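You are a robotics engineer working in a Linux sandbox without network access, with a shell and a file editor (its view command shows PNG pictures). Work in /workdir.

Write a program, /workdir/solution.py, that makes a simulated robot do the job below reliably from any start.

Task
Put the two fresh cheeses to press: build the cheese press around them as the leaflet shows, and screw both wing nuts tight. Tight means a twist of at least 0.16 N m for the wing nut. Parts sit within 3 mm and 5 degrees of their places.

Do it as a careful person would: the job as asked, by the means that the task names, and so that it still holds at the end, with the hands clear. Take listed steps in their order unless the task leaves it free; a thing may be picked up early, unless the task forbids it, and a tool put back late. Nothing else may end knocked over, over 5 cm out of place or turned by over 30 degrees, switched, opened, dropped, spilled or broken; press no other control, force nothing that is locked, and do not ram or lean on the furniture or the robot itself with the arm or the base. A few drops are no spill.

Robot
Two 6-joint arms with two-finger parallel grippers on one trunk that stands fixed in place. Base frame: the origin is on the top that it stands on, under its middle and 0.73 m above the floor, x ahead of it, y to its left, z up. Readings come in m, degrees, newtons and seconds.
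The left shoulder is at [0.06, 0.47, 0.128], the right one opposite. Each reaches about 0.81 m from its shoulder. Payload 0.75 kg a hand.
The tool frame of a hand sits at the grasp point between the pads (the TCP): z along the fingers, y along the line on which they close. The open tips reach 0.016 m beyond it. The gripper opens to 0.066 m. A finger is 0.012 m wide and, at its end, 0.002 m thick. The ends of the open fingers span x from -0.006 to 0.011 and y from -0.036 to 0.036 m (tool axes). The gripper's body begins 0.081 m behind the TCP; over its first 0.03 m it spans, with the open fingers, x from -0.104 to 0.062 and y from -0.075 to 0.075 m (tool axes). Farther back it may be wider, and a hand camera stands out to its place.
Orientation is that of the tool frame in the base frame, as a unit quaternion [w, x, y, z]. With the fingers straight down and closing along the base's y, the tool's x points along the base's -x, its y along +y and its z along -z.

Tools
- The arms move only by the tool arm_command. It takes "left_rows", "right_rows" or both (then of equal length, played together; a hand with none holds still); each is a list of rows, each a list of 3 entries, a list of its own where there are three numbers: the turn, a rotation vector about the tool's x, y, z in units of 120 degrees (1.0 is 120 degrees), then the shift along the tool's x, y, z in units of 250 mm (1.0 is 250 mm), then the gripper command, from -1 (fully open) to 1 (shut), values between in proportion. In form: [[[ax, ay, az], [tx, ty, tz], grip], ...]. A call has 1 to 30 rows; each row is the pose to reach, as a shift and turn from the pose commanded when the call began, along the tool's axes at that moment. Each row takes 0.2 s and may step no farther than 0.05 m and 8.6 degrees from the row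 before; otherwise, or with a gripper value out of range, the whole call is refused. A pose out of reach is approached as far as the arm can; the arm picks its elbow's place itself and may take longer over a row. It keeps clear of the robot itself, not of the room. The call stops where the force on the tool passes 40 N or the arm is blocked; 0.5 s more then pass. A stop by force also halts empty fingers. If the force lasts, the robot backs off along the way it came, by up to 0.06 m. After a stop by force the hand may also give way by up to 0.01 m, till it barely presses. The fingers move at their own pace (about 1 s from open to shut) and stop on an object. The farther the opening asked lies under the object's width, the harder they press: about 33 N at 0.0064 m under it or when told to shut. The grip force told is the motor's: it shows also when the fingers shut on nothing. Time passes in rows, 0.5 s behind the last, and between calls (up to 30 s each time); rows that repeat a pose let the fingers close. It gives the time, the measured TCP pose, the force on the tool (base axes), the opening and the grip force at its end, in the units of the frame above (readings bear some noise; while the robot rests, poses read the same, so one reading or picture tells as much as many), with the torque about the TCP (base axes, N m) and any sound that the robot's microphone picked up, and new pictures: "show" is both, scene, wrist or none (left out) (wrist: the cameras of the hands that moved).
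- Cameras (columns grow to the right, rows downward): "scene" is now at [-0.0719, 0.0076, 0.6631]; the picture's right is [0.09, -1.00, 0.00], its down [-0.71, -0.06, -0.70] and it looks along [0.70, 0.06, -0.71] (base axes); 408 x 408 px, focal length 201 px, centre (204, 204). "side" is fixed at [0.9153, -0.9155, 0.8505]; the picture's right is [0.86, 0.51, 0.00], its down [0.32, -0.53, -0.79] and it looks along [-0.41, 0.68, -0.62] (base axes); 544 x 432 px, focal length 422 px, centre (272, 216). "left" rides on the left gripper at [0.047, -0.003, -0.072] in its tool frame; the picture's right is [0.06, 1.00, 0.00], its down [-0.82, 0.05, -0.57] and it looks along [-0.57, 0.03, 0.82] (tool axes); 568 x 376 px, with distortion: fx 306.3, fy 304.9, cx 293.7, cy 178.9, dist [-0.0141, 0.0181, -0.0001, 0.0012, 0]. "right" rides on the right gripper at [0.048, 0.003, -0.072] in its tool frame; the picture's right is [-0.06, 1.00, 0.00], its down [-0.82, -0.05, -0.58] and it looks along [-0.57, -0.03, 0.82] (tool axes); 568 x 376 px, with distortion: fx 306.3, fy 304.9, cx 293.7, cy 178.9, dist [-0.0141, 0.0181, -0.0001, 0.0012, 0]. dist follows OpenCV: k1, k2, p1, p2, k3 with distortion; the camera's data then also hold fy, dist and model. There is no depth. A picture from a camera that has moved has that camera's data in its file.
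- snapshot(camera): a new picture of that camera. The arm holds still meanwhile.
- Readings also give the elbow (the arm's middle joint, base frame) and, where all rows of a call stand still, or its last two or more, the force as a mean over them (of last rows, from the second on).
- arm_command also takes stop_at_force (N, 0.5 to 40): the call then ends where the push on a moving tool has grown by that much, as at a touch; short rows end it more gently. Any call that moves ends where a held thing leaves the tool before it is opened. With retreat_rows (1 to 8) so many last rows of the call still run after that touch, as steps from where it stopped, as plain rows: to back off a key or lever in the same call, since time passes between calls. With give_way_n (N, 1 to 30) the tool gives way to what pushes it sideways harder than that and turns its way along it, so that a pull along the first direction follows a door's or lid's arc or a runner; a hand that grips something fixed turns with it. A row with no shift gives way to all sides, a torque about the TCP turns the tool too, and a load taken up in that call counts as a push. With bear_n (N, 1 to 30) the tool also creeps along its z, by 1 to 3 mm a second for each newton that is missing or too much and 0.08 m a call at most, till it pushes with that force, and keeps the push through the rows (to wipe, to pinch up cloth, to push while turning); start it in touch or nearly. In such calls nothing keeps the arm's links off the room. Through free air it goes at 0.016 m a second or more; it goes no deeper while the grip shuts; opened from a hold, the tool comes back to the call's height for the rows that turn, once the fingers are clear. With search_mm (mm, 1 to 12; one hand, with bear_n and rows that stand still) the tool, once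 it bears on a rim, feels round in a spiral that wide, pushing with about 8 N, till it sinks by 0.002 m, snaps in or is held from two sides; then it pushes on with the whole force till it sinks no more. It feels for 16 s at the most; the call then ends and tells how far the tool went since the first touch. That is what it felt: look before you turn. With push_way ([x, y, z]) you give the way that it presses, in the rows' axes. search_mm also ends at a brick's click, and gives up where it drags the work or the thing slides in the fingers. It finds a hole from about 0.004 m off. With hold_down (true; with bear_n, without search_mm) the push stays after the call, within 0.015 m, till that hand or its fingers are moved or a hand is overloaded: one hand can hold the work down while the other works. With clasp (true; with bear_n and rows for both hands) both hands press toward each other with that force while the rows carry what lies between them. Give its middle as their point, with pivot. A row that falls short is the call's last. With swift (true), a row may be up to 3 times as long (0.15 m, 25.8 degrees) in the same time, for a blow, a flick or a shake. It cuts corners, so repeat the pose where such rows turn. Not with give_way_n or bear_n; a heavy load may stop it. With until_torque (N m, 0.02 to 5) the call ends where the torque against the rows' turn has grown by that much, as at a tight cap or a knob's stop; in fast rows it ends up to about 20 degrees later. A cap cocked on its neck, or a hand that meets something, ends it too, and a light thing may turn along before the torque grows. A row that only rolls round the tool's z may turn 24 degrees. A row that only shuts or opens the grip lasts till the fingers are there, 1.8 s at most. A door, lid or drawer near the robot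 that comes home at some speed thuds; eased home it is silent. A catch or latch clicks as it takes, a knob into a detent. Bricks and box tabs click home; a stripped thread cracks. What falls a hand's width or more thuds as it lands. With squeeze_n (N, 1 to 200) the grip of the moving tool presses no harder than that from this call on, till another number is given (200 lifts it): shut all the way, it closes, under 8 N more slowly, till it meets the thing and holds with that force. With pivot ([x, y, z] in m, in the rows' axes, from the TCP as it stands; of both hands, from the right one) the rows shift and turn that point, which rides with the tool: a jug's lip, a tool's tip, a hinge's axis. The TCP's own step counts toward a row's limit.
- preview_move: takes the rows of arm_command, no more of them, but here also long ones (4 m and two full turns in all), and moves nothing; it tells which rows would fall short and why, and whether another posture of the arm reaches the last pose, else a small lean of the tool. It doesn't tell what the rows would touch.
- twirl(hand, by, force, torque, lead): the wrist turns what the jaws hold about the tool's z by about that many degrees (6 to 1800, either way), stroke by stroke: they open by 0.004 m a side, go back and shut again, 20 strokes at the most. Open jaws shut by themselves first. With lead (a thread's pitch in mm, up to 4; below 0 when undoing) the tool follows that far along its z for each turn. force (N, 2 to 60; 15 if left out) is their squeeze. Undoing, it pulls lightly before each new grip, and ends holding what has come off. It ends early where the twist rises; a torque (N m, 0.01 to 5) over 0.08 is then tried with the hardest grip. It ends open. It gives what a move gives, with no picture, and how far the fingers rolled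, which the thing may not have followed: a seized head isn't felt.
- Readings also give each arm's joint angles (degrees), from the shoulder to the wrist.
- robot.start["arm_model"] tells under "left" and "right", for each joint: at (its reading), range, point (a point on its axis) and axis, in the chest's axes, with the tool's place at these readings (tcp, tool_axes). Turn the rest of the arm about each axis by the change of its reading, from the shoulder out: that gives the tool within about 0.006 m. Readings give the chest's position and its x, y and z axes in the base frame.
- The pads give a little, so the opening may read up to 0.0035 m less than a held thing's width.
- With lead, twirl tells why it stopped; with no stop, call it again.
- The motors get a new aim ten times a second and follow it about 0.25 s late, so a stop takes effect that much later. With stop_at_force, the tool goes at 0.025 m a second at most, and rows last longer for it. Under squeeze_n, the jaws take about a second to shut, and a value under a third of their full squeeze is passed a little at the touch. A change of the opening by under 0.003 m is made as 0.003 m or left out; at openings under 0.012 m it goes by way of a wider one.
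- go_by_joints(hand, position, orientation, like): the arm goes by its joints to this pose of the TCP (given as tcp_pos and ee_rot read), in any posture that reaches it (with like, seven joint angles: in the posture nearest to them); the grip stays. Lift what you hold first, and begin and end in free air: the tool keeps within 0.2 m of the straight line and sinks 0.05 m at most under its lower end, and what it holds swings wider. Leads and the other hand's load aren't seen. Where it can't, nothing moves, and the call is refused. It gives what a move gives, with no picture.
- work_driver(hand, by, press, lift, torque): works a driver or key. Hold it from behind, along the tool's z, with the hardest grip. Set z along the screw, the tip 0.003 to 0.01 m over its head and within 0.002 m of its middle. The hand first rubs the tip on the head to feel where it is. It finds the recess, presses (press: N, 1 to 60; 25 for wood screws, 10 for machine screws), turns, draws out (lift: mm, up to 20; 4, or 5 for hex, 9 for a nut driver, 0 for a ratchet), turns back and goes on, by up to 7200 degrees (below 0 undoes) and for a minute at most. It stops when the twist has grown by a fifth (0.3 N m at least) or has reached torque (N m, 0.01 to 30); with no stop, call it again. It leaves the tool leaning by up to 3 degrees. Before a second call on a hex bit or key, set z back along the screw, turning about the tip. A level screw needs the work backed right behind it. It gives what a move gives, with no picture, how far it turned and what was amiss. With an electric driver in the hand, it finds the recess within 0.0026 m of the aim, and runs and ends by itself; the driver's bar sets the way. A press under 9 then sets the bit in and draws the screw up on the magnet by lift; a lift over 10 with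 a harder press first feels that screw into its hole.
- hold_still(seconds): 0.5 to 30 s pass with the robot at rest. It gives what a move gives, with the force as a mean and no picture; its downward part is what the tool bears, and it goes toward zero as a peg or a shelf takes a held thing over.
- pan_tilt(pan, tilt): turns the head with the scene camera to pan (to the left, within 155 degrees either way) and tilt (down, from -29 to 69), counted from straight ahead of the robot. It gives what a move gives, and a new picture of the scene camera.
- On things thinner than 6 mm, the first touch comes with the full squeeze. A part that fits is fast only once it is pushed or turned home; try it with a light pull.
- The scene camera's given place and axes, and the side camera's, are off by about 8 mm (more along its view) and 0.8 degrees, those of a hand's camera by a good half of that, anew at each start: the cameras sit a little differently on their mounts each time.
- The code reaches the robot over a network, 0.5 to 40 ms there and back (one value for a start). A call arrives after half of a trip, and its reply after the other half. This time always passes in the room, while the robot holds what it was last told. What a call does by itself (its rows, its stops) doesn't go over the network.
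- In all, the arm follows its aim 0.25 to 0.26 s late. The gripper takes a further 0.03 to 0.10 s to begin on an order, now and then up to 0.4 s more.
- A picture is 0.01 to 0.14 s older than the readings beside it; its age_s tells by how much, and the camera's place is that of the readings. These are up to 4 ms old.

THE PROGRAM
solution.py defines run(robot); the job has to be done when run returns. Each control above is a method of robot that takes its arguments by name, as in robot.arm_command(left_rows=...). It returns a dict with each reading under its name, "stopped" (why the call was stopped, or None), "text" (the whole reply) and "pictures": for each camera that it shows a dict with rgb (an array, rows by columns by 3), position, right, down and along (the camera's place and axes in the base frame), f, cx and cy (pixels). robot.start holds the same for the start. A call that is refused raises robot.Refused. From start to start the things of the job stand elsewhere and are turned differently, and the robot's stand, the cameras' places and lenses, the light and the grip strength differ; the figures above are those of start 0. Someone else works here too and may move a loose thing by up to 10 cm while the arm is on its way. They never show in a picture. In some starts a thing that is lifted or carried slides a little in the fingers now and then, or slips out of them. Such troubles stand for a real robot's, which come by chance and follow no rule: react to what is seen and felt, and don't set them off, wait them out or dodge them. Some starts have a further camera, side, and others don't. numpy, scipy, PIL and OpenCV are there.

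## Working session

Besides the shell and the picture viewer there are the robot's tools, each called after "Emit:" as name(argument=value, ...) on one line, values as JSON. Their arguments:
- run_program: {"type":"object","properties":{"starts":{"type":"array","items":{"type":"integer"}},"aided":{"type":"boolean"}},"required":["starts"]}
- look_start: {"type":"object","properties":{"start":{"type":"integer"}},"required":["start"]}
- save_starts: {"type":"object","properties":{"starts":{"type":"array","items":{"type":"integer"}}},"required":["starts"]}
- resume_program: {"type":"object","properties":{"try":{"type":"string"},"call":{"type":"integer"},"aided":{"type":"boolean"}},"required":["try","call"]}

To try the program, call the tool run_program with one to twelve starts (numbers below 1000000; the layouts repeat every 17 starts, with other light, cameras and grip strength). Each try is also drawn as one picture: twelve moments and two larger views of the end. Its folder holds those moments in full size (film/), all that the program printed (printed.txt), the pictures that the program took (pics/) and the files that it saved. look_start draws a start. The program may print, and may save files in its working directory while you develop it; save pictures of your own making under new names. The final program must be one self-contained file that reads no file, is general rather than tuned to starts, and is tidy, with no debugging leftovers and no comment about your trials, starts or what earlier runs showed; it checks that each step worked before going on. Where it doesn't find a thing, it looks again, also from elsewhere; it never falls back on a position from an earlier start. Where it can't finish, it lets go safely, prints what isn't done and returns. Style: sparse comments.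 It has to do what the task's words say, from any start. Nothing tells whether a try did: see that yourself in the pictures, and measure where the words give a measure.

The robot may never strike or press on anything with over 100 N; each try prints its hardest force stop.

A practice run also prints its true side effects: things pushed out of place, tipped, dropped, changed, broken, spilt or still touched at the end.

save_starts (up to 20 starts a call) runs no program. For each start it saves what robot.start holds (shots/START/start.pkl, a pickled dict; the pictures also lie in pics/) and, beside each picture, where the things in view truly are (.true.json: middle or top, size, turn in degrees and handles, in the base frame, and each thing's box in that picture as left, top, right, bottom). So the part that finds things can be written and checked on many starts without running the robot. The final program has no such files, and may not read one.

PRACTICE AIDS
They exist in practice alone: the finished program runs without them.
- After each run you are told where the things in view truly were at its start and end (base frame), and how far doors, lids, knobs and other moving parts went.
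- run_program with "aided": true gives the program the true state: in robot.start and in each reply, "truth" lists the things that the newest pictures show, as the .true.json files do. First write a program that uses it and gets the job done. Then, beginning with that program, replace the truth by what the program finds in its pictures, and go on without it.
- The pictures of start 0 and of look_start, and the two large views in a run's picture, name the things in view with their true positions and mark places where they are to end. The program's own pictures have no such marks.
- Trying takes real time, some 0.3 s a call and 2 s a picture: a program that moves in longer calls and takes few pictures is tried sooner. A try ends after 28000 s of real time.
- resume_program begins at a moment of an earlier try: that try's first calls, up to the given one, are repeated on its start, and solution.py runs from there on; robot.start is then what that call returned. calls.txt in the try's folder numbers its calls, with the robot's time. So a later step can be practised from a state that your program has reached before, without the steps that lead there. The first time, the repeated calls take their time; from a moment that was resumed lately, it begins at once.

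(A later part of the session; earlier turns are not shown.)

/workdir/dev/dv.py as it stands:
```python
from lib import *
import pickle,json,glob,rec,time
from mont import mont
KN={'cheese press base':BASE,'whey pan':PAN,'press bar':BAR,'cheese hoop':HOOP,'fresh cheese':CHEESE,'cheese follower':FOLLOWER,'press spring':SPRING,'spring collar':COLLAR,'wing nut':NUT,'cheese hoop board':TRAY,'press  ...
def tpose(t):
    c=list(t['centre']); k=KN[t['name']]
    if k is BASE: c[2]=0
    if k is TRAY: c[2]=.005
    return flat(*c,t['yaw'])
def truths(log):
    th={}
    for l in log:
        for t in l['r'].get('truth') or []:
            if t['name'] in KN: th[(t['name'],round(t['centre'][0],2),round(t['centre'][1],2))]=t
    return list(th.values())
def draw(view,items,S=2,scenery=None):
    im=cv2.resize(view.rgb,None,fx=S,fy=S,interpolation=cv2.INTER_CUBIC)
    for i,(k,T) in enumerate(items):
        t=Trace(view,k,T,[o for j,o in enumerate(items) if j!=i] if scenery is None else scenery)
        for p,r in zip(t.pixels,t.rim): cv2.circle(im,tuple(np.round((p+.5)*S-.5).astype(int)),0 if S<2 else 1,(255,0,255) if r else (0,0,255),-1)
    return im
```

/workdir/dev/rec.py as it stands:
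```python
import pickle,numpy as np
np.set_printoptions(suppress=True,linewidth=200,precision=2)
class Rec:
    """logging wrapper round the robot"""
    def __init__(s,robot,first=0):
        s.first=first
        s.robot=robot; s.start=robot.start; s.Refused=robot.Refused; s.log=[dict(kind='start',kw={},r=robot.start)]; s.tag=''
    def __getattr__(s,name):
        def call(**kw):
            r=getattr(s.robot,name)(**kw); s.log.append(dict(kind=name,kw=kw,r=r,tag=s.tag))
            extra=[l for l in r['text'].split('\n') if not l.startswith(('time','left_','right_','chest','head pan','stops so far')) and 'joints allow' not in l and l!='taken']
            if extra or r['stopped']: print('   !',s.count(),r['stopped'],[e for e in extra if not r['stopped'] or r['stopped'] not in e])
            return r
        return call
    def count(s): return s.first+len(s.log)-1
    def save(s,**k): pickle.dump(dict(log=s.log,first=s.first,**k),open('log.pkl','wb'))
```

```bash
cd /workdir/dev; cat src/i_grip.py src/i_handle.py
```

```text
# ---------------------------------------------------------------- choosing grips

class Grip:
    """How a part is held: the middle of the contact, its width, how far the tips reach past it and how
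    much wider the jaws open (all mm), and the squeeze (N). The jaws close along the part's y as turned
    by `facing`. The tool may lean about that line, and twist off it."""

    def __init__(self, point, width, depth, play, squeeze, facing=(0, 0, 0), leans=range(-130, 131, 10),
                 twists=(0,), cost=0):
        self.point, self.width, self.axes = np.array(point) * MM, width * MM, turn(facing)
        self.contact = PAD - Z * depth * MM
        self.opening, self.squeeze = min((width + play) * MM, FULL_OPENING), squeeze
        self.holds = [(self, self.tool(lean, twist), cost + abs(twist) / 15) for lean in leans for twist in twists]

    def tool(self, lean, twist):
        deeper = Z * self.width / 2 * abs(np.sin(np.radians(twist)))
        return pose(self.point, self.axes @ turn(Y * (180 - lean)) @ turn(X * twist)) @ pose(deeper - self.contact)

    def fits(self, width):
        return 0.5 * self.width < width < self.width + 6 * MM


UPPER_HALF, ALL_ROUND, TWISTS = range(-60, 61, 10), range(-180, 180, 15), (0, -12, 12, -24, 24)
GUESS = 0.6
WING_ACROSS = rotvec(turn(Y * 31) @ turn(Z * 90))
GRIPS = {
    PAN: [Grip((x, y, 3), 3, 4, 18, 200, leans=UPPER_HALF, cost=abs(x) / 25)
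          for x in (0, -25, 25) for y in (-43.5, 43.5)],
    HOOP: [Grip((0, 0, 12), 60, 5, 6, 12), Grip((0, 28.6, 18), 2.8, 4, 18, 12, leans=UPPER_HALF, cost=3)],
    CHEESE: [Grip((0, 0, 6), 50.8, 3, 15, 4), Grip((0, 0, 6), 50.8, 3, 7, 4, cost=1)],
    FOLLOWER: [Grip((0, 0, 9), 18, 5, 14, 20, leans=range(-90, 91, 10)),
               Grip((0, 0, -13.5), 52, 3, 14, 20, leans=ALL_ROUND, cost=3)],
    BAR: [Grip((x, 0, 1), 30, 4, play, 40, leans=UPPER_HALF, twists=TWISTS, cost=abs(x) / 25 + (play < 20) / 2)
          for x in (0, -20, 20, -45, 45) for play in (20, 10)],
    SPRING: [Grip((0, 0, 3), 19.4, 4, 16, 12), Grip((0, 0, 6), 19.4, 2.5, 7, 12, twists=TWISTS, cost=1)],
    COLLAR: [Grip((0, 0, 1.5), 24, 2, 16, 25), Grip((0, 0, 1.5), 24, 2, 7, 25, twists=TWISTS, cost=1)],
    NUT: [Grip((0, 0, 5), 40, 4, 14, 25, Z * 90, twists=TWISTS),
          Grip((0, 0, 5), 40, 3, 7, 25, Z * 90, twists=TWISTS, cost=0.7),
          Grip((0, 0, 3.5), 40, 2.5, 10, 25, Z * 90, range(120, 241, 10), TWISTS, 1),
          Grip((13, 0, 1.5), 11.5, 3, 10, 25, WING_ACROSS, twists=TWISTS + (-36, 36), cost=1.5),
          *[Grip((0, 0, -5.2), 10.5, -2.5, 9, 25, X * facing, range(-20, 21, 10), TWISTS, 1) for facing in (-90, 90)]],
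}


def holds_on(kind):
    return [hold for grip in GRIPS[kind] for hold in grip.holds]


def rough_holds(kind, T):
    """Holds from all sides on a part that lies at T. They are only good enough to move it aside."""
    cloud = np.random.default_rng(0).uniform(-1, 1, (15000, 3)) * kind.half
    cloud, holds = cloud[kind.distance(cloud) < 0], []
    for solid, yaw, lean, twist, depth in product(kind.solids, range(0, 360, 15), range(-70, 71, 10),
                                                  TWISTS + (-36, 36), (4, 1.5)):
        axes = T[:3, :3].T @ pointing(Z, yaw, lean)[:3, :3] @ turn(X * twist)
        x, y, z = ((cloud - solid.centre) @ axes).T / MM
        pinched, passed = [y[(z < depth + margin) & (np.abs(x) < 5 + margin + (depth - z) / 3)] for margin in (-1, 2)]
        if len(pinched):
            middle, width = (pinched.max() + pinched.min()) / 2, np.ptp(pinched)
            slope = 2 * np.abs(passed - middle).max() - width
            if width + slope < 61:
                holds += Grip(solid.centre / MM + axes[:, 1] * middle, width, depth, slope + 6, GRIPS[kind][0].squeeze,
                              rotvec(axes), [180], cost=slope / 3 + abs(twist) / 15 + 3 / depth).holds
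    return holds


def backed(tool, distance):
    return tool @ pose(-Z * distance)


def awkwardness(arm, tools, rise, fine):
    """What it costs to hold the tool in these poses and to raise it from there; for fine work its
    camera should look down."""
    lean, pitch = [np.degrees(np.arccos(np.clip(-tools[..., 2, :3] @ axis, -1, 1)))
                   for axis in (Z, arm.mount[:3, 2])]
    cost = (np.maximum(strain(arm.postures(tools)), strain(arm.postures(pose(Z * rise) @ tools)))
            + (lean / 50) ** 2 + fine * (np.maximum(pitch - 45, 0) / 15) ** 2)
    return np.where((lean < 95) & np.isfinite(cost), cost, np.inf)


class Choices:
    """What it costs some arms to have some holds on a part in some places, each of them a list of poses.

    Checking the clearance takes long, so that share of a cost is guessed until it is needed.
    """

    def __init__(self, robot, thing, arms, holds, places, rise=0.015, fine=False, leeway=0):
        self.robot, self.thing, self.places, self.rise, self.leeway = robot, thing, places, rise, leeway
        self.keys = [(arm, grip, G) for arm in arms for grip, G, _ in holds]
        relative = np.array([G for _, G, _ in holds])[:, None]
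        hands = np.array([np.vstack([apply(T, JAW.corners) for T in jaw_poses(np.eye(4), grip.opening)]).T
                          for grip, _, _ in holds])
        self.costs = np.empty((len(places), len(self.keys), len(places[0])), np.float32)
        for costs, poses in zip(self.costs, places):
            tools = np.array(poses) @ relative
            above = (tools[..., 2, :3] @ hands).min(-1) + tools[..., 2, 3] - thing.kind.footing(poses[0])[2]
            extra = (np.where((above > 0) | (leeway > 0), [[cost + GUESS] for _, _, cost in holds], np.inf)
                     + np.abs((tools[..., :3, :3] * robot.whim).sum((2, 3))))
            costs[:] = np.vstack([awkwardness(arm, tools, rise, fine) + extra for arm in arms])
        self.least, self.checked = self.costs.min(2), np.zeros(self.costs.shape, bool)

    def favour_upright(self, weight):
        tilts = np.array([angle(poses[0][:3, 2], Z) for poses in self.places])
        self.costs += weight * (tilts[:, None, None] / 90) ** 2
        self.least = self.costs.min(2)

    def pose(self, place, key):
        return self.places[place][self.costs[place, key].argmin()]

    def check(self, place, key):
        """Completes the least cost for a place and a key; tells whether that was still to do."""
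        place %= len(self.places)
        entry = place, key, self.costs[place, key].argmin()
        if self.checked[entry]:
            return False
        arm, grip, G = self.keys[key]
        tool, room, lies = self.pose(place, key) @ G, np.zeros(1), self.thing.local
        if self.thing.parent is None:
            self.thing.local = self.pose(place, key)
        with suppress(Trouble):
            way = ([arm.reach(shifted(tool, Z * rise)) for rise in (0, self.rise, self.rise + 0.015)]
                   + [arm.reach(backed(tool, back)) for back in (0.017, 0.033, 0.05, 0.07)])
            room = (self.robot.room(arm, way, grip.opening, self.thing) + self.leeway).clip(max=0.02) / MM
        self.thing.local = lies
        self.costs[entry] += (2 / (room + 1) - 2 / 21).sum() - GUESS if room.min() > 0.3 else np.inf
        if len(self.places) > 1 and room.min() < 5:
            self.costs[place] += 0.1
        self.checked[entry], self.least[place] = True, self.costs[place].min(1)
        return True


def cheapest(*legs, limit=np.inf):
    """The cost, place and first key of the best plan. The choices of a leg must share their key."""
    for _ in range(4000):
        sums = [sum(choices.least for choices in leg) for leg in legs]
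        total = sum(costs.min(1) for costs in sums)
        place = total.argmin()
        keys = [costs[place % len(costs)].argmin() for costs in sums]
        if total[place] >= limit:
            break
        if not any(choices.check(place, key) for leg, key in zip(legs, keys) for choices in leg):
            return float(total[place]), place, keys[0]
    return np.inf, None, None




# ---------------------------------------------------------------- handling

BUMPED = doubt(0.7, 0.05, 0.05, 0.4)
BUILDING_SITE = 0.28  # how far to either side the press may come to stand
# The tilts at which an overturned part is let go on its way up; from the lesser a follower rights itself.
STAGES = {NUT: (90,), FOLLOWER: (35, 122)}


def sliding(thing, twist=0):
    """How a held part may shift between the pads."""
    tool = thing.parent.pose()
    J = block_diag(tool[:3, :3], tool[:3, :3])
    lever = thing.pose()[:3, 3] - apply(tool, thing.parent.grip.contact)
    J[:3, 3:] = np.radians(np.cross(tool[:3, :3].T, lever)).T / MM
    return J @ np.diag(np.square([3, 0.4, 4, 1.5 + twist, 8 + twist / 2, 2 + twist / 2])) @ J.T


class Handler(Finder):
    """Picks parts up and puts them down."""

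    whim = np.zeros((3, 3))  # a random bias against some directions of the tool, so that new tries differ

    @property
    def base(self):
        return self.all_of(BASE)[0]

    def choices(self, thing, places, *options):
        """The choices for taking hold of a part anew."""
        return Choices(self, thing, self.arms, holds_on(thing.kind), places, *options)

    def as_held(self, thing, places, *options, leeway=2 * MM):
        """The choices for a part that stays in the hand as it is."""
        arm = thing.parent
        return Choices(self, thing, [arm], [(arm.grip, inv(thing.local), 0)], places, *options, leeway=leeway)

    def onward(self, thing, seat):
        """The choices for putting a part into a seat; none if it only has to make way for the base."""
        return [] if seat.kind is BASE else [self.choices(thing, [seat.goals()], seat.rise, True)]

    def rests(self, thing, seat):
        """The places where a part could lie in the open, on the table or on a tray."""
        kind, found = thing.kind, []
        spots = np.array(list(product(np.arange(0.24, 0.63, 0.048), np.arange(-0.48, 0.49, 0.048), [0])))
        spots = self.ground(spots[np.abs(spots[:, 1]) >= BUILDING_SITE * (seat.kind is BASE)], thing)
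        stances, tilt = [np.eye(4)], angle(thing.lay[:3, 2], Z)
        if 10 < tilt < 180 - 10 * kind.flips:
            stances.append(pose(R=turn(turn_onto(thing.lay[2, :3], Z))))
        stances += [pose(R=turn(X * stage)) for stage in STAGES.get(kind, ()) if stage < tilt - 10]
        for stance in stances:
            corners = apply(stance, kind.corners)
            half = np.abs(corners).max(0)[:2] + 0.012
            patch = np.array(list(product(*[np.linspace(-h, h, int(h / 0.005) + 2) for h in half], [0.006])))
            for yaw in range(0, kind.spin or 1, 30) if stance is stances[0] else range(0, 360, 45):
                points = spots[:, None] + patch @ turn(Z * yaw).T
                level = np.abs(self.gaps(np.pad(points, ((0, 0), (0, 0), (0, 1))), [thing]) - 0.006) < 1.5 * MM
                posts = np.linalg.norm(np.abs(points[..., :2]) - SHOULDERS["left"][:2], axis=2) - POST_RADIUS
                free = (level & (posts > 0.02) & (np.abs(points) < [0.66, 0.53, 0.02]).all(2)).all(1)
                found += [likenesses(kind, flat(*spot - Z * corners[:, 2].min(), yaw) @ stance) for spot in spots[free]]
        found = found[::len(found) // 700 + 1]
        for bar in self.all_of(BAR):
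            if bar.parent and kind.radius < 0.025:
                T = flat(*bar.pose()[:2, 3], bar.pose()[2, 3] + BAR.half[2] + kind.half[2], heading(bar.pose()[:3, 0]))
                found += [likenesses(kind, T @ flat(x, 0, 0, yaw))
                          for x in (-0.04, 0, 0.04) for yaw in range(0, kind.spin or 1, 30)]
        if not found:
            raise Trouble(f"there is no room to put the {kind.name} down")
        return found

    def inspect(self, thing):
        """Takes a close look at a part before a grip is chosen."""
        views = self.close_look(thing)
        merit = self.track(views, thing, doubt(5, 1, 12 if thing.kind is NUT else 2, 8))
        note("   inspect %.2f" % merit, len(views))
        for view in views:
            for missed in [thing] * int(merit < LEAST) + view.missing:
                if not missed.faint and not missed.parent:
                    raise Lost(missed)

    def plan(self, thing, seat):
        """The arm, grip and tool pose to pick a part up with, and whether it can go straight to its seat."""
        thing.lay = thing.pose()
        here = self.choices(thing, [likenesses(thing.kind, thing.lay)])
        there = self.onward(thing, seat)
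        cost, _, key = cheapest([here, *there]) if there else (np.inf, None, None)
        straight = True
        note("   direct", cost, key is not None and here.keys[key][0].side)
        if cost > 7:
            rests = self.choices(thing, self.rests(thing, seat))
            staged = cheapest((here, rests), (rests, *there), limit=cost - 2)
            if staged[2] is None and key is None:
                rests.favour_upright(3)
                staged = cheapest((here, rests))
            if staged[2] is not None:
                key, straight = staged[2], False
                note("   staged", staged[0], here.keys[key][0].side, rests.pose(*staged[1:])[:3, 3] / MM)
        if key is None:
            return *self.last_resort(thing), False
        thing.local = here.pose(0, key)
        return *here.keys[key], straight

    def last_resort(self, thing):
        """The arm, grip and tool pose to get a part out of a corner in which its proper grips don't fit."""
        holds = rough_holds(thing.kind, thing.lay)
        for leeway in (0, 2 * MM) if holds else ():
            here = Choices(self, thing, self.arms, holds, [[thing.lay]], 0.03, leeway=leeway)
            key = cheapest([here])[2]
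            if key is not None:
                note("   rough", leeway, here.keys[key][0].side, here.keys[key][1].width / MM, here.keys[key][1].opening / MM)
                return here.keys[key]
        raise Lost(thing, "lies where no hand can get at it")

    def approach(self, arm, thing, grip, G):
        """Brings the open jaws around a part; G is the tool's pose in the part's frame."""
        arm.grip, planned = grip, thing.pose()
        self.set_jaws([arm], grip.opening)
        reply = self.travel(arm, arm.reach(backed(planned @ G, 0.07)), show="wrist")
        for back in (0.03, 0):
            merit = self.track([self.view(arm, reply)], thing, doubt(5, 1, 2, 6))
            note("   approach %.2f" % merit, step_to(planned, thing.pose()))
            if merit < LEAST and not thing.faint:
                raise Lost(thing)
            if norm((thing.pose() - planned)[:3, 3]) > 6 * MM:
                raise Trouble(f"the {thing.kind.name} has moved")
            reply = self.slide(arm, backed(thing.pose() @ G, back), show="wrist" if back else "none")
        if (inv(arm.pose()) @ thing.pose() @ G)[2, 3] > 8 * MM:
            raise Lost(thing)
        self.settle(arm, thing.pose() @ G, 1.2, 1)

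    def pick(self, arm, thing, grip, G):
        self.approach(arm, thing, grip, G)
        thing.faint = False
        self.set_jaws([arm], 0, grip.squeeze)
        note("   width %.1f" % (arm.width / MM))
        if not grip.fits(arm.width):
            raise Lost(thing)
        local = inv(arm.pose()) @ thing.pose()
        contact, squared = apply(local, grip.point), turn_onto(local[:3, :3] @ grip.axes[:, 1], Y)
        local = shifted(turned(local, squared * (1 if norm(squared) < 6 else 0.6), contact), -Y * contact[1])
        self.put(thing, arm, arm.pose() @ local, np.diag(np.square([1.5, 0.5, 1.5, 3, 3, 3])))
        self.slide(arm, shifted(arm.pose(), Z * 0.015), CREEP, free=False)
        view = self.view(arm, self.slide(arm, shifted(arm.pose(), Z * 0.03), show="wrist"))
        self.check_hold(thing, [view], norm(squared) / 2)
        note("   picked", step_to(local, thing.local))

    def check_hold(self, thing, views, twist=0):
        """Makes sure that a part is still in the hand, and sees how it lies there."""
        if not thing.parent.grip.fits(thing.parent.width):
            raise Lost(thing)
        self.belief.loosen(thing, doubt(0.5, 0.5, 1, 1))
        merit = self.track(views, thing, sliding(thing, twist))
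        if merit < 0.25:
            merit = self.track(views, thing, 5 * sliding(thing, twist))
        note("   hold %.2f" % merit, len(views))

    def bring(self, thing, tool):
        """Takes a held part through free air; gives the view from there."""
        arm = thing.parent
        views = [self.view(arm, self.travel(arm, arm.reach(tool), show="wrist"))]
        self.check_hold(thing, views)
        return views

    def check_base(self, views):
        """Makes sure that the base still stands where it is believed to."""
        def agrees(least):
            fits = [self.belief.observe(view, self.base, self.scenery(self.base), LEAST) for view in views]
            note("      base", np.array([[fit.merit * fit.taken, fit.share] for fit in fits]).ravel() * 100)
            return (all(fit.share < 0.15 for fit in fits)
                    or sum(fit.share * (fit.merit * fit.taken - least) for fit in fits) > 0)
        if not agrees(0.55):
            self.track(views, self.base, doubt(6, 0.2, 0.1, 3))
            if not agrees(0.48):
                raise Lost(self.base)

    def release(self, arm, thing):
        """Lets go and backs off; gives the views on the way."""
        self.set_jaws([arm], arm.grip.opening)
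        self.put(thing, None, thing.pose(), doubt(2, 2, 2, 2))
        return [self.view(arm, self.slide(arm, backed(arm.pose(), back), show="wrist")) for back in (0.03, 0.04)]

    def watch(self, thing, seat, earlier):
        """Has the other arm look at a held part and its seat from a new side."""
        arm, home = thing.parent, seat.tool(thing, seat.drop)
        points = np.vstack([thing.points(), apply(home @ thing.local, thing.kind.balls[:, :3])])
        coming = [arm.reach(home), arm.reach(backed(home, 0.07))]
        return self.behold(self.other(arm), points, unlike=earlier, coming=coming)

    def check_fit(self, thing, seat, views):
        """How far a held part is seen to be beside and above its seat."""
        self.check_base(views)
        self.check_hold(thing, views)
        note("      look", step_to(seat.target(0), thing.pose()))
        return seat.misfit(thing.pose())

    def probe(self, thing, seat, ledge, height):
        """Lowers a held part slowly; once it is on the rods, in small circles that slip it off their shoulders."""
        arm, end = thing.parent, seat.tool(thing, height)
        if ledge == seat.entry:
            self.slide(arm, end, 2, free=False)
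        else:
            helix = [shifted(seat.tool(thing, h), turn(Z * 60 * k) @ X * 2 * MM)
                     for k, h in enumerate(np.linspace(ledge + MM, height, 18))]
            self.follow({arm: arm.along(helix + [end])}, 2, free=False)

    def enter(self, thing, seat, ledge, sides):
        """Gets a held part past a ledge, hopping on it until it sinks in."""
        arm, inside = thing.parent, max(ledge - seat.sure, min(ledge / 2, 1.6 * MM))
        for attempt in range(12):
            self.slide(arm, seat.tool(thing, ledge + 6.5 * MM), free=ledge == seat.entry)
            if attempt % 3 == 0 and (attempt or ledge == seat.entry):
                sides += self.watch(thing, seat, sides)
            self.check_fit(thing, seat, self.views())
            self.settle(arm, seat.tool(thing, ledge + 3.5 * MM), seat.play / 2, 2)
            note("   hover", step_to(seat.target(ledge), thing.pose()), arm.q.round())
            for push in (2 * MM, 4 * MM):
                self.probe(thing, seat, ledge, inside - push)
                if seat.misfit(thing.pose())[1] < inside - 0.5 * MM:
                    break
            else:
                self.belief.loosen(arm, np.diag(9 * ARM_DRIFT ** 2))
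            note("   probe", push, step_to(seat.target(ledge), thing.pose()))
            self.belief.loosen(thing, doubt(1, 1, 2, 1))
            self.belief.loosen(self.base, BUMPED)
            aside, height = self.check_fit(thing, seat, self.views())
            note("   aside %.1f above %.1f" % (aside / MM, (height - inside) / MM))
            drift = (thing.pose() - seat.pose())[:3, 3] * [0.5, 0.5, 0]
            if height < inside and aside < (seat.play + 1.2) * MM + norm(seat.offset):
                seat.offset = drift
                return inside
            # The next hops aim against the drift, and then all round the seat.
            seat.offset = (-unit(drift) * min(norm(drift), 0.6 * MM) if attempt < 3
                           else turn(Z * 137.5 * (attempt + 1)) @ X * 1.2 * MM)
        raise Trouble(f"the {thing.kind.name} does not go in")

    def insert(self, thing, seat):
        """Lowers a held part into its seat while the other arm watches."""
        arm, goals = thing.parent, self.as_held(thing, [seat.goals()], seat.rise, True)
        if cheapest([goals])[2] is None:
            raise Trouble(f"the {thing.kind.name} cannot be put in as it is held")
        seat.stance, seat.offset = (inv(seat.pose()) @ goals.pose(0, 0))[:3, :3], np.zeros(3)
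        sides = self.bring(thing, seat.tool(thing, seat.entry + 0.02))
        self.check_base(sides)
        for ledge in seat.ledges:
            height = self.enter(thing, seat, ledge, sides)
        if height - seat.drop > 3 * MM:
            self.slide(arm, seat.tool(thing, seat.drop), CREEP, free=False)
            note("   down ", step_to(seat.target(0), thing.pose()))
        self.confirm(thing, seat, self.release(arm, thing) + [self.view(self.other(arm))])

    def look_into(self, thing, seat):
        """Close views of a seat from both arms."""
        points, views = apply(seat.pose(), thing.kind.balls[:, :3]), []
        for arm in self.arms:
            views += self.behold(arm, points, but=thing, unlike=views)
        return views

    def confirm(self, thing, seat, views, close=False):
        """Takes a part as seated unless close views, too, show it better somewhere else."""
        self.put(thing, None, seat.target(0), doubt(2, 2, 2, 2))
        self.belief.loosen(self.base, BUMPED)
        self.check_base(views)
        for view in views:
            self.study(view, skip=thing)
        T, scenery = seat.target(0), self.scenery(thing)
        snug = doubt(seat.play * 0.7, 0.15, 0.15, 5 if thing.kind is NUT else 0.4)
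        home = Fit(views, thing.kind, T, snug, scenery)
        midway = seat.entry / 2
        astray = Fit(views, thing.kind, shifted(T, Z * midway), doubt(2, midway / MM + 1, 4, 2), scenery)
        best = astray if astray.merit > home.merit + 0.05 else home
        aside, height = seat.misfit(best.pose)
        note("   confirm %.2f %.2f aside %.1f height %.1f" % (home.merit, astray.merit, aside / MM, height / MM), step_to(T, home.pose), step_to(T, astray.pose))
        if best.merit < LEAST * 0.8:
            raise Lost(thing)
        shade = 7 * (thing.kind is CHEESE)  # its rim is hard to see in the hoop
        if aside > (seat.play + 1.2 + shade) * MM or height > (1.8 + shade) * MM:
            self.put(thing, None, best.pose, doubt(1, 1, 1, 1))
            if close:
                raise Trouble(f"the {thing.kind.name} is not in its seat")
            return self.confirm(thing, seat, self.look_into(thing, seat) or views, True)
        self.put(thing, seat.parent.thing, T, snug)
        for view in views:
            self.belief.observe(view, thing, scenery, LEAST)
        seat.thing = thing

    def staging(self, thing, seat):
        """Where to put a held part down so that it can next be taken to its seat or, failing that,
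        be stood upright, be gripped at all, or just lie."""
        places = self.rests(thing, seat)
        now, later = self.as_held(thing, places, leeway=0), self.choices(thing, places)
        standing = [poses for poses in places if angle(poses[0][:3, 2], Z) < 40]
        upright = self.choices(thing, [np.vstack(standing[::len(standing) // 20 + 1])])
        lowest = max(apply(thing.local, thing.kind.corners)[:, 2].max(), PAD[2]) + 3 * MM
        grounds = [thing.kind.footing(poses[0]) for poses in places]
        anyhow = self.as_held(thing, [[pointing(ground + Z * lowest, azimuth, 0) @ thing.local
                                       for azimuth in range(0, 360, 30)] for ground in grounds])
        for choices, *legs in ((now, (later, *self.onward(thing, seat))), (now, (later, upright)), (now, [later]),
                               (now,), (anyhow,)):
            now.favour_upright(1)
            place = cheapest([choices], *legs)[1]
            if place is not None:
                return choices.pose(place, 0)
        raise Trouble(f"the {thing.kind.name} cannot be put down as it is held")

    def set_down(self, arm, thing, seat):
        T = self.staging(thing, seat)
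        self.bring(thing, shifted(T, Z * 0.03) @ inv(thing.local))
        self.slide(arm, shifted(T, Z * 4 * MM) @ inv(thing.local))
        self.slide(arm, T @ inv(thing.local), 2, free=False)
        views = self.release(arm, thing)
        self.lay(thing, pose(thing.pose()[:3, 3] * [1, 1, 0] + T[:3, 3] * Z, T[:3, :3]))
        merit = self.track(views, thing, doubt(4, 1, 5, 8))
        note("   set down %.2f" % merit, T[:3, 3] / MM, step_to(T, thing.pose()))
        if merit < LEAST:
            raise Lost(thing)

    def install(self, thing, seat):
        """Takes a part to its seat or, if one grip cannot do that, a stage nearer to it."""
        self.inspect(thing)
        arm, grip, G, straight = self.plan(thing, seat)
        self.park(self.other(arm))
        self.pick(arm, thing, grip, G)
        if straight:
            self.insert(thing, seat)
        else:
            self.set_down(arm, thing, seat)

    def engaged(self, arm):
        return bool(self.held(arm) or arm.pose()[2, 3] < self.floor() or self.room(arm, [arm.q], arm.width)[0] < 0.012)

    def withdraw(self, arm):
        """Takes a hand up from among the things."""
        if not self.held(arm):
            self.set_jaws([arm], max(arm.width, arm.grip.opening if arm.grip else 0))
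            self.slide(arm, backed(arm.pose(), 0.03), free=False)
        rise = np.clip(0.22 - arm.pose()[2, 3], 0.01, 0.1)
        self.slide(arm, shifted(arm.pose(), Z * rise), free=False)
```

```bash
cd /workdir/dev; cat src/j_press.py src/k_screw.py src/l_job.py
```

```text
# ---------------------------------------------------------------- the press

class Seat:
    """Where a part belongs in the part of its parent seat (x to the left, z up), the heights above that
    of the ledges on which it may catch, how high above it is let go, and its play (all mm)."""

    def __init__(self, kind, parent=None, x=0, z=0, ledges=(0,), drop=0, play=0):
        self.kind, self.parent, self.local = kind, parent, flat(x * MM, 0, z * MM)
        self.thing, self.loose = None, kind is NUT
        self.ledges, self.drop, self.play = np.array(ledges) * MM, drop * MM, play
        self.entry, self.rise = self.ledges[0], self.ledges[0] - self.drop + 5 * MM
        self.sure = (5.5 if kind is SPRING else 3) * MM  # how far past a ledge it has to be seen
        self.stance, self.offset = np.eye(3), np.zeros(3)

    def frame(self):
        T = self.thing.pose()
        return flat(*T[:3, 3], 90 + wrap(heading(T[:3, 0]) - 90, 180) * bool(self.kind.spin))

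    def pose(self):
        return self.parent.frame() @ self.local

    def target(self, height):
        return self.pose() @ pose(Z * height, self.stance)

    def tool(self, thing, height):
        """The tool pose that holds a part at a height above this seat."""
        return shifted(self.target(height), self.offset) @ inv(thing.local)

    def misfit(self, T):
        """How far a part at T is beside this seat, and how far the highest bit of its foot is above it."""
        goal = self.pose()
        aside = norm((T - goal)[:2, 3])
        if self.kind.radius > 0.05:
            aside += abs(np.radians(wrap(heading(T[:3, 0]) - heading(goal[:3, 0]), 180))) * self.kind.half[0] / 2
        foot = self.kind.half[:2] if self.kind is not NUT else np.full(2, 4 * MM)
        return aside, (T - goal)[2, 3] + norm(T[2, :2] * foot)

    def goals(self):
        T = shifted(self.pose(), Z * self.drop)
        return spun(T, 15) if self.kind is NUT else likenesses(self.kind, T)


def leaflet():
    """The seats in the order in which they are to be filled."""
    base = Seat(BASE)
    pan = Seat(PAN, base, 0, 27, [4], 0, 1)
    hoops = [Seat(HOOP, pan, x, 19, [4], 0, 1.6) for x in (-DISC_X, DISC_X)]
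    return [base, pan, *hoops,
            *[Seat(CHEESE, hoop, 0, -5, [44], 31, 1.4) for hoop in hoops],
            *[Seat(FOLLOWER, hoop, 0, 28, [14], 0, 1.2) for hoop in hoops],
            Seat(BAR, base, 0, 101, [68.5, 33.5], 0, 0.7),
            *[Seat(kind, base, x, z, ledges, 0, play) for kind, z, ledges, play in (
                (SPRING, 125, [50.5, 15.5], 1.6), (COLLAR, 145, [20.5], 0.8), (NUT, 169, [2.5], 0.8))
              for x in (ROD_X, -ROD_X)]]


ROD_GRIPS = [Grip((x, 0, 132), 7.8, 14, 32, 25) for x in (-ROD_X, ROD_X)]


def stretch(T):
    """How far the arms must reach for the rods of a base at T."""
    rods = apply(T, np.outer([-ROD_X, ROD_X], X) * MM)
    return max(min(norm((rod - shoulder)[:2]) for rod in rods) for shoulder in SHOULDERS.values())


class Builder(Handler):
    def __init__(self, controls):
        super().__init__(controls)
        self.seats = leaflet()

    def base_places(self, base):
        """Places for the base from which each arm can work on one rod from above, the best first."""
        around = np.vstack([t.points() for t in self.placed() if base not in t.chain()])
        around, options = around[around[:, 2] < 0.04], []
        for x, y, yaw in product(np.arange(0.33, 0.48, 0.01), np.arange(-0.1, 0.11, 0.01), range(60, 121, 5)):
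            T = flat(x, y, 0, yaw)
            far = stretch(T)
            gap = (np.abs(apply(inv(T), around)[:, :2]) - BASE.half[:2]).max(1).min()
            if far < 0.546 and gap > 0.008:
                cost = (0.02 / gap) ** 2 + (y / 0.06) ** 2 + ((yaw - 90) / 25) ** 2 + 0.02 / (0.555 - far)
                options.append((cost, min(likenesses(BASE, T), key=lambda S: angle(S[:3, 0], base.pose()[:3, 0]))))
        options = [(cost + self.hindrance(base, T) / 4, T) for cost, T in sorted(options, key=first)[:16]]
        return [T for _, T in sorted(options, key=first)]

    def hindrance(self, base, T):
        """What it would cost to get at the rods, and to put the pan and the bar in, with the base at T."""
        lies, base.local, cost = base.local, T, 0
        for top in apply(T, MM * np.array([(x, 0, ROD_TOP) for x in (-ROD_X, ROD_X)])):
            arm = self.nearest_arm(top)
            q = arm.reach(pointing(top, heading(top - arm.shoulder), 0))
            cost += max(0.015 - self.gaps(arm.limb(q)).min(), 0) / MM
        for seat, thing in product(self.seats, self.all_of(PAN) + self.all_of(BAR)):
            if seat.kind is thing.kind:
                there = Choices(self, thing, [self.nearest_arm(thing.pose()[:3, 3])], holds_on(thing.kind),
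                                [likenesses(thing.kind, T @ seat.local)], seat.rise, True)
                cost += min(cheapest([there], limit=10)[0], 10)
        base.local = lies
        return cost

    def carriage(self, base, goal):
        """Poses that take the base up and over to a place, clear of all else."""
        T, load = base.pose(), [t for t in self.things if base in t.chain()]
        for lift, aside in product((0.035, 0.05, 0.075), (None, 0, 0.03)):
            stops = [T] + ([] if aside is None else [pose(T[:3, 3] + X * aside, goal[:3, :3])]) + [goal]
            stops = [shifted(S, Z * lift) for S in stops]
            way = [S for A, B in zip(stops, stops[1:]) for S in between(A, B)]
            if self.gaps(np.array([moved_balls(S, BASE.balls) for S in way]), load).min() > 0.008:
                return between(T, stops[0]) + way
        raise Trouble("the base cannot be carried to its place")

    def rod_hold(self, arm, base, way, coming=()):
        """The cost, grip and tool pose for the rod that ends nearer to this arm. It turns between the pads."""
        grip = min(ROD_GRIPS, key=lambda g: norm(apply(way[-1], g.point) - arm.shoulder))
        tools = np.array([[pointing(apply(T, grip.point), azimuth, lean) @ pose(-grip.contact)
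                           for azimuth, lean in product(range(0, 360, 15), range(0, 80, 10))] for T in way])
        costs = awkwardness(arm, tools, 0, False).max(0)
        for i in np.flatnonzero(np.isfinite(costs)):
            room = self.elbow_room(arm, [arm.reach(backed(tools[0, i], back)) for back in (0, 0.07)], coming).min()
            costs[i] += (max(0.02 - room, 0) / 0.01) ** 2 if room > -0.01 else np.inf
        ends = [Choices(self, base, [arm], [(grip, inv(way[i]) @ tool, cost) for tool, cost in zip(tools[i], costs)],
                        [[way[i]]], 0, leeway=5 * MM) for i in (0, -1)]
        cost, _, key = cheapest(ends)
        if key is None:
            raise Trouble("a rod of the base is out of reach")
        note("   rod", arm.side, cost)
        return cost, *ends[0].keys[key][1:]

    def rod_holds(self, base, way):
        """The best pair of holds; either arm may have the first choice."""
        pairs = []
        for arm in self.arms:
            with suppress(Trouble):
                cost, grip, G = self.rod_hold(arm, base, way)
                coming = [arm.reach(backed(base.pose() @ G, back)) for back in (0, 0.07)]
                second = self.rod_hold(self.other(arm), base, way, coming)
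                pairs.append((cost + second[0], {arm: (grip, G), self.other(arm): second[1:]}))
        return [holds for _, holds in sorted(pairs, key=first)]

    def plan_carry(self, base):
        for goal in self.base_places(base):
            with suppress(Trouble):
                way = [base.pose()] + self.carriage(base, goal) + [goal]
                for holds in self.rod_holds(base, way):
                    return goal, way, holds
        raise Trouble("there is no place for the base within reach")

    def carry(self, base, goal, way, holds):
        """Lifts the base by its rods, with both hands, and puts it down at its goal."""
        def move(poses, pace):
            self.follow({arm: [arm.reach(pose(apply(T, grip.point), turns[arm]) @ pose(-grip.contact)) for T in poses]
                         for arm, (grip, _) in holds.items()}, pace, free=False)

        for arm, (grip, G) in holds.items():
            self.approach(arm, base, grip, G)
        turns = {arm: (base.pose() @ G)[:3, :3] for arm, (_, G) in holds.items()}
        self.set_jaws(self.arms, 0, ROD_GRIPS[0].squeeze)
        note("   widths", [arm.width for arm in self.arms])
        if not all(arm.grip.fits(arm.width) for arm in self.arms):
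            raise Lost(base)
        try:
            move(way[1:-1], SLOW)
            aim, slipped = self.lead(base, goal), False
            move([shifted(aim, Z * 0.025)], CREEP)
        except Trouble:
            aim, slipped = self.hanging() @ pose(-Z * self.hanging()[2, 3]), True
        move([shifted(aim, Z * 0.01), shifted(aim, -Z * 0.002)], CREEP)
        self.put(base, None, aim if slipped else goal, doubt(4, 0.2, 0.1, 2))
        self.set_jaws(self.arms, ROD_GRIPS[0].opening)
        if slipped:
            raise Lost(base)
        self.check_base([self.view(arm, self.slide(arm, backed(arm.pose(), 0.07), show="wrist")) for arm in self.arms])
        note("   base", step_to(goal, base.pose()))

    def hanging(self):
        """The pose of the base as told by the hands that hold its rods."""
        a, b = [apply(arm.pose(), arm.grip.contact) for arm in sorted(self.arms, key=lambda a: a.grip.point[0])]
        return flat(*(a + b) / 2 - Z * ROD_GRIPS[0].point[2], heading(b - a))

    def lead(self, base, goal):
        """Where to aim the hanging base so that it comes down at its goal."""
        self.put(base, None, self.hanging(), doubt(4, 4, 3, 3))
        merit = self.track(self.views(), base, doubt(4, 4, 3, 3))
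        note("   hanging", merit, step_to(goal, self.hanging()), step_to(goal, base.pose()))
        if merit < LEAST:
            return goal
        return nudged(goal, (step_to(base.pose(), goal) * [1, 1, 0, 0, 0, 1]).clip(-8, 8) * 0.8)

    def place_base(self, base, seat):
        """Brings the base to where both hands can work on it, after the small parts that lie too near there."""
        self.inspect(base)
        for arm in self.arms:
            self.park(arm)
        goal, way, holds = self.plan_carry(base)
        note("   goal", goal[:3, 3] / MM, heading(goal[:3, 0]))
        for thing in self.placed():
            if thing.kind in (SPRING, COLLAR, NUT) and BASE.distance(apply(inv(goal), thing.points())).min() < 0.03:
                return self.install(thing, seat)
        self.carry(base, goal, way, holds)
        if stretch(base.pose()) > 0.551 or norm((base.pose() - goal)[:3, 3]) > 0.012:
            raise Trouble("the base has not reached its place")
        seat.thing = base
# ---------------------------------------------------------------- the wing nuts

PITCH = 1.25 * MM
NEAR_COLLAR = 0.1633  # the height of a nut that may seat within the next half turn
TWIST, FIRM, RISE = 0.25, 0.18, 0.0105  # N m: aimed at, surely tight, and gained per degree once seated
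STROKE_END = 90
WRENCH = Grip((0, 0, 4), 40, 8, 14, 200, Z * 90)
# The wrist rolls about the tool's z, so that is set near the nut's axis instead of the pads' middle.
WRENCH_TOOL = WRENCH.tool(0, 0) @ pose(X * 2 * MM)


class Screwer(Builder):
    """Turns the nuts by their wing tips, half a turn at a time."""

    def roll(self, arm, by, show="none"):
        count = int(abs(by) / 23) + 1
        shares = np.minimum(np.arange(1, count + 3) / count, 1)
        return self.send({arm: [arm.aim + np.eye(6)[5] * by * share for share in shares]}, show)

    def twist(self, arm, by):
        """Rolls the wrist on; gives the torque that it then bears."""
        return self.roll(arm, by)[arm.side + "_moment"][2]

    def square_up(self, arm, nut):
        """Takes the nut's half turn that leaves the wrist room for a stroke; gives the posture for it."""
        ways = []
        for T in spun(flat(*nut.pose()[:3, 3], heading(nut.pose()[:3, 0])), 180):
            with suppress(Trouble):
                q = arm.reach(T @ WRENCH_TOOL)
                if angle(arm.pose(q)[:3, 2], -Z) < 7:
                    ways.append((abs(q[5] + 60), T, q))
        if not ways:
            raise Trouble("a wing nut is out of reach")
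        _, T, q = min(ways, key=first)
        nut.local = inv(nut.parent.pose()) @ T
        return q

    def stroke(self, arm, seat, friction):
        """Turns a nut on, fast while it runs free and else in measured steps; gives its twist."""
        nut = seat.thing
        self.set_jaws([arm], 0)
        if abs(arm.width - WRENCH.width) > 2.5 * MM:
            raise Lost(nut)
        start, twists, step = arm.q[5], [0], 180 if nut.pose()[2, 3] > NEAR_COLLAR else 3
        while twists[-1] < TWIST and sum(t > FIRM for t in twists) < 4:
            left = STROKE_END + 30 * (twists[-1] > 0.08) - arm.aim[5]
            if left < 1:
                break
            twist = self.twist(arm, min(step, left)) - friction
            if twist > 0.13:
                twist = np.mean([twist] + [self.twist(arm, 0.2) - friction for _ in range(3)])
            twists.append(twist)
            step = np.clip(0.6 * (TWIST - twist) / RISE, 3, 13)
        by = arm.q[5] - start
        note("   stroke %.0f" % by, (np.array(twists[1:]) * 100).round()[-7:])
        nut.local = shifted(nut.local @ flat(0, 0, yaw=-by), -Z * PITCH * by / 360)
        seat.local[2, 3] = nut.local[2, 3]
        self.belief.loosen(nut, doubt(0.3, 0.4, 0.3, 3))
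        self.belief.loosen(self.base, BUMPED)
        self.set_jaws([arm], WRENCH.opening)
        return twists[-1]

    def tighten(self, seat):
        nut = seat.thing
        arm = self.nearest_arm(nut.pose()[:3, 3])
        self.park(self.other(arm))
        tool = arm.pose(self.square_up(arm, nut))
        self.approach(arm, nut, WRENCH, inv(nut.pose()) @ tool)
        self.roll(arm, -9)
        friction = np.mean([self.twist(arm, 1.5) for _ in range(6)])
        for _ in range(18):
            twist = self.stroke(arm, seat, friction)
            back = 0 if twist > FIRM else self.square_up(arm, nut)[5] - arm.aim[5]
            view = self.view(arm, self.roll(arm, back, "wrist"))
            merit = self.track([view], nut, doubt(0.5, 1, 0.5, 8))
            note("   z %.1f merit %.2f" % (nut.pose()[2, 3] / MM, merit), friction, step_to(arm.pose(), nut.pose() @ WRENCH_TOOL))
            if merit < LEAST:
                raise Lost(nut)
            if twist > FIRM:
                break
            self.settle(arm, arm.pose(self.square_up(arm, nut)), 1.4, 2)
        self.slide(arm, backed(arm.pose(), 0.07))
        if twist <= FIRM or nut.pose()[2, 3] > NEAR_COLLAR:
            raise Trouble("a wing nut does not run down its rod")
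        seat.loose = False


# ---------------------------------------------------------------- the job

class Job(Screwer):
    """Works through the leaflet, and clears up after each step that fails."""

    def pending(self):
        return [seat for seat in self.seats if seat.thing is None or seat.loose]

    def advance(self, seat):
        if not self.all_of(PEGS):
            return self.explore()
        if seat.thing:
            return self.tighten(seat)
        thing = min([t for t in self.all_of(seat.kind) if t.parent is None],
                    key=lambda t: (t.lost, seat.parent and norm((t.pose() - seat.pose())[:3, 3])))
        if thing.lost:
            self.search(thing)
        if thing.lost:
            raise Stuck(f"a {thing.kind.name} is nowhere to be seen")
        if thing is self.base:
            self.place_base(thing, seat)
        else:
            self.install(thing, seat)

    def free_hands(self):
        for arm in self.arms:
            for thing in self.held(arm):
                self.set_jaws([arm], 0, arm.grip.squeeze)
                thing.lost = not arm.grip.fits(arm.width)
                if thing.lost:
                    self.put(thing, None, thing.pose(), doubt(9, 9, 9, 9))
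        for arm in sorted(self.arms, key=self.engaged):
            with suppress(Trouble):
                if self.engaged(arm):
                    self.withdraw(arm)
            self.jump(arm, np.maximum(arm.q - [0, 2, 0, 0, 0, 0], JOINT_LOW))
            with suppress(NoWay):
                if not self.held(arm):
                    self.travel(arm, PARKED)
        for arm in self.arms:
            for thing in self.held(arm):
                self.park(self.other(arm))
                self.set_down(arm, thing, self.pending()[0])

    def in_seat(self, thing, seat):
        """Looks whether a part that was lost sight of sits in its seat after all."""
        if thing.kind is not seat.kind or thing is self.base or norm((thing.pose() - seat.pose())[:2, 3]) > 0.03:
            return False
        views = self.look_into(thing, seat)
        self.check_base(views)
        fit = max([Fit(views, thing.kind, T, doubt(1.5, 1.5, 1, 8 if seat.loose else 1), self.scenery(thing))
                   for T in spun(seat.pose(), 15)[:12 if seat.loose else 1]], key=lambda fit: fit.merit)
        note("   in seat?", fit.merit, fit.contrast)
        seat.thing = None
        if fit.merit < 0.5 or fit.contrast < 0.2:
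            return False
        thing.lost = False
        seat.stance = turn(Z * heading((inv(seat.pose()) @ fit.pose)[:3, 0]) * seat.loose)
        self.confirm(thing, seat, views, True)
        return True

    def recover(self, trouble):
        """Frees both hands, and finds again what was lost."""
        note("   RECOVER", trouble)
        if isinstance(trouble, Lost):
            trouble.thing.lost = True
        self.free_hands()
        for thing in self.things:
            if thing.lost and not self.in_seat(thing, self.pending()[0]):
                self.search(thing)
                if thing is self.base and not any(seat.thing for seat in self.seats if seat.kind is BAR):
                    self.seats[0].thing = None

    def build(self):
        trouble, tries, draws = None, dict.fromkeys(self.seats, 0), np.random.default_rng(0)
        while self.pending():
            seat = self.pending()[0]
            tries[seat] += 2 if trouble else 1
            if tries[seat] > 24:
                raise Stuck(trouble or f"a {seat.kind.name} cannot be brought to its seat")
            self.whim = draws.normal(size=(3, 3)) * 0.3 * np.clip(tries[seat] - 3, 0, 5)
            try:
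                if trouble:
                    self.recover(trouble)
                self.advance(self.pending()[0])
                trouble = None
            except (Trouble, np.linalg.LinAlgError) as mishap:
                trouble = mishap

    def clear_away(self):
        with suppress(Trouble, Stuck):
            self.free_hands()
        for arm in self.arms:
            with suppress(Trouble):
                self.park(arm)

    def work(self):
        for arm in self.arms:
            self.jump(arm, arm.q - [0, 8, 0, 0, 0, 0])
        try:
            self.build()
        except Exception as reason:
            print(f"Stopped: {reason}. Not done:", ", ".join(
                f"{'tighten' if seat.thing else 'place'} a {seat.kind.name}" for seat in self.pending()))
        self.clear_away()
        if not self.pending():
            print("The press is built and both wing nuts are tight.")


def run(robot):
    Job(robot).work()
```

```bash
cd /workdir/runs/063_start177; ls pics | grep png | tail -130 | tr '\n' ' '; awk 'NR>=470 && NR<=600' calls.txt | awk '{printf "%s:%s%s ", $1,$2,($4=="go_by_joints"?"J":"")}'; cat /workdir/dev/aid.py; cat /workdir/dev/show.py | head -40
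```

```text
485_left.png 486_left.png 488_left.png 489_left.png 491_left.png 493_right.png 494_right.png 496_left.png 497_left.png 499_right.png 500_right.png 501_right.png 504_left.png 505_left.png 506_left.png 507_left.png 508_left.png 509_left.png 510_left.png 512_right.png 513_right.png 514_right.png 515_right.png 516_right.png 518_right.png 519_right.png 521_right.png 524_right.png 525_right.png 530_right.png 533_right.png 537_right.png 538_right.png 540_right.png 542_right.png 543_right.png 547_right.png 549_right.png 553_right.png 554_right.png 556_left.png 558_left.png 559_left.png 565_left.png 566_left.png 569_right.png 570_left.png 570_right.png 573_left.png 573_right.png 575_left.png 576_left.png 577_right.png 580_left.png 581_left.png 594_left.png 599_left.png 603_left.png 610_left.png 615_left.png 620_left.png 625_left.png 631_left.png 636_left.png 642_left.png 664_left.png 683_left.png 706_left.png 709_left.png 711_left.png 713_left.png 714_left.png 715_left.png 717_right.png 718_right.png 720_left.png 722_left.png 725_right.png 726_right.png 727_right.png 729_right.png 730_right.png 740_right.png 741_right.png 742_right.png 743_right.png 747_left.png 748_left.png 750_right.png 751_right.png 753_left.png 755_left.png 757_right.png 758_right.png 759_right.png 760_right.png 761_right.png 762_right.png 763_right.png 765_left.png 766_left.png 767_left.png 768_left.png 769_left.png 770_left.png 771_left.png 775_right.png 776_right.png 777_right.png 778_right.png 782_left.png 783_left.png 785_right.png 786_right.png 788_left.png 789_left.png 792_right.png 793_right.png 794_right.png 795_right.png 796_right.png 797_right.png 798_right.png 800_left.png 801_left.png 802_left.png 803_left.png 804_left.png 805_left.png 806_left.png 470:1353.2 471:1355.5 472:1357.6 473:1359.1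 474:1360.6 475:1362.5 476:1364.4 477:1371.5 478:1376.0 479:1378.1 480:1379.6 481:1381.0 482:1382.9 483:1385.0 484:1387.0 485:1389.4 486:1393.2 487:1397.4 488:1399.6 489:1401.7 490:1403.2 491:1405.1 492:1407.0 493:1414.3 494:1417.4 495:1419.8 496:1421.3 497:1422.6 498:1424.5 499:1426.6 500:1432.5 501:1436.2 502:1438.1 503:1440.6 504:1443.2 505:1445.7 506:1447.2 507:1448.7 508:1450.7 509:1452.6 510:1455.3 511:1457.6 512:1459.3 513:1463.2 514:1463.9 515:1466.2 516:1468.3 517:1469.0 518:1471.6 519:1473.5 520:1475.6 521:1476.4 522:1481.2 523:1482.3 524:1484.0 525:1486.6 526:1489.0 527:1490.5 528:1491.6 529:1492.7 530:1493.8 531:1494.9 532:1496.0 533:1497.2 534:1498.3 535:1499.8 536:1501.9 537:1503.2 538:1505.7 539:1507.7 540:1509.0 541:1511.5 542:1512.8 543:1515.3 544:1517.2 545:1519.7 546:1521.0 547:1523.5 548:1525.3 549:1526.8 550:1529.3 551:1530.5 552:1531.8 553:1534.3 554:1536.3 555:1537.6 556:1540.1 557:1541.4 558:1543.9 559:1545.8 560:1547.1 561:1549.6 562:1550.9 563:1553.5 564:1555.5 565:1557.0 566:1559.5 567:1560.9 568:1563.4 569:1565.6 570:1566.9 571:1569.4 572:1570.5 573:1571.8 574:1574.3 575:1576.3 576:1577.8 577:1580.4 578:1581.7 579:1584.2 580:1586.1 581:1587.5 582:1590.0 583:1591.1 584:1592.4 585:1594.9 586:1596.8 587:1598.2 588:1599.3 589:1600.4 590:1601.5 591:1602.6 592:1603.8 593:1604.9 594:1606.0 595:1607.1 596:1608.2 597:1609.3 598:1610.5 599:1611.6 600:1612.7 from dv import *
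from rec import Rec
import os,lib,io,traceback
KK={k.name:k for k in KN.values()}
SHARED={'K'+k.name:k for k in vars(lib).values() if isinstance(k,Kind) and k is not lib.SQUEEZED_CHEESE}
LIMIT=[3]
class Pk(pickle.Pickler):
    def persistent_id(s,x):
        if isinstance(x,Kind): return 'K'+x.name
        if isinstance(x,Rec): return 'rec'
def dump(o,name):
    with open(name,'wb') as f: Pk(f).dump(o)
def undump(name,R=None):
    class U(pickle.Unpickler):
        def find_class(s,m,n): return Trouble if n=='Lost' else super().find_class(m,n)
        def persistent_load(s,k): return R if k=='rec' else SHARED[k]
    return U(open(name,'rb')).load()
class Dev(Job):
    troubles=0
    def recover(s,t):
        s.troubles+=1
        if s.troubles>LIMIT[0]: raise Stuck(f'dev limit: {t}')
        print(traceback.format_exception(t)[-2].strip().split('\n')[0][-30:],'call',s.controls.count())
        dump((s,t),f'trouble_{s.controls.count()}.pkl')
        try: super().recover(t)
        except (Trouble,Stuck): raise
        except Exception: print('CRASH',traceback.format_exc()); raise
    def advance(s,seat):
        n=s.controls.count(); i=s.seats.index(seat); dump(s,f'state_{i}_{n}.pkl'); t=time.time(); c=time.process_time()
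        print(f'== {i} {seat.kind.name} call {n}',flush=True)
        if i>=UNTIL[0]: raise Stuck('dev stop')
        try: super().advance(seat)
        except (Trouble,Stuck): raise
        except Exception: print('CRASH',traceback.format_exc()); raise
        print(f'   took {time.time()-t:.0f}s cpu {time.process_time()-c:.0f}s')
UNTIL=[99]
def quiet():
    import sys
    sys.stdout=open('notes.txt','w',buffering=1)
def full(robot):
    quiet()
    R=Rec(robot); o=Dev(R); guarded(R,o,o.work)
def begin(robot,cls=Dev):
    """start from the cached calibration of this start (102..118)"""
    n=int(os.getcwd().split('start')[-1]); R=Rec(robot); o=cls(R)
    D=pickle.load(open(f'/workdir/dev/cal/{n}.pkl','rb'))
    for a,e in zip(o.arms,D['errors']): a.errors=e; o.belief.reset(a,np.diag((ARM_DOUBT/8)**2))
    for k,T in D['things']:
        t=o.add(KK[k],T,doubt(.7,.3,.1,.3))
        if KK[k] not in (TRAY,BASE): o.lay(t,T)
    tr=min(of(o,TRAY),key=lambda t:t.pose()[1,3]); o.add(PEGS,tr.pose(),doubt(1,.1,.1,.5))
    o.add(LEAFLET,pose(*D['leaflet']),doubt(2,.1,.1,1))
    for a in o.arms: o.jump(a,a.q-[0,8,0,0,0,0])
    for a in o.arms: o.park(a)
    return R,o
def resume(robot,pattern):
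    quiet()
    f=sorted(glob.glob('/workdir/runs/'+pattern))[0]; R=Rec(robot,int(f[:-4].split('_')[-1])); o=undump(f,R)
    for a,b in zip(o.seats,leaflet()): a.__dict__.update({k:v for k,v in b.__dict__.items() if k not in('parent','thing') and not (k in('loose','local') and hasattr(a,'loose'))})
    return R,o
def of(o,k): return [t for t in o.things if t.kind is k]
def guarded(R,o,job):
    try: job()
    except Exception as t: print('TROUBLE',t); print(traceback.format_exc()[-700:])
    finally: dump(o,f'state_end_{R.count()}.pkl'); R.save()
"""show.py run start trouble_call call,call.. : the views of some calls under the belief at a trouble"""
from aid import *
import sys
def getlog(d):
    L=pickle.load(open(d+'/log.pkl','rb')); return {i+L.get('first',0):l for i,l in enumerate(L['log'])}
def at(d,name):
    x=undump(glob.glob(f'{d}/{name}')[0]); return x[0] if isinstance(x,tuple) else x
def views_of(o,log,calls):
    V=[]
    for i in calls:
        l=log[i]
        for a in o.arms: a.read(l['r'])
        for a in o.arms:
            if a.side in l['r']['pictures']: V.append(View(l['r']['pictures'][a.side],a,o.other(a))); V[-1].call=i; V[-1].truth=l['r'].get('truth'); V[-1].qs=[a.q for a in o.arms]
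    return V
def pic(o,v,S=1):
    for a,q in zip(o.arms,v.qs): a.q=q
    it=[(t.kind,t.pose()) for t in o.things if t.kind not in (LEAFLET,UNSEEN)]
    im=draw(v,it,2); return cv2.resize(im,None,fx=S/2,fy=S/2,interpolation=cv2.INTER_AREA)
if __name__=='__main__':
    ims=[];lab=[]
    for spec in sys.argv[1:]:
        run,name,calls=spec.split(':'); d=glob.glob('/workdir/runs/'+run)[0]; o=at(d,name+'*'); log=getlog(d); a,b=map(int,calls.split('-'))
        for v in views_of(o,log,range(a,b+1)): ims.append(pic(o,v)); lab.append(f'{run[-3:]} {v.call} {v.arm.side[0]} {v.q.round().astype(int)}')
    mont(ims,3 if len(ims)>4 else 2,'m.png',labels=lab)
```

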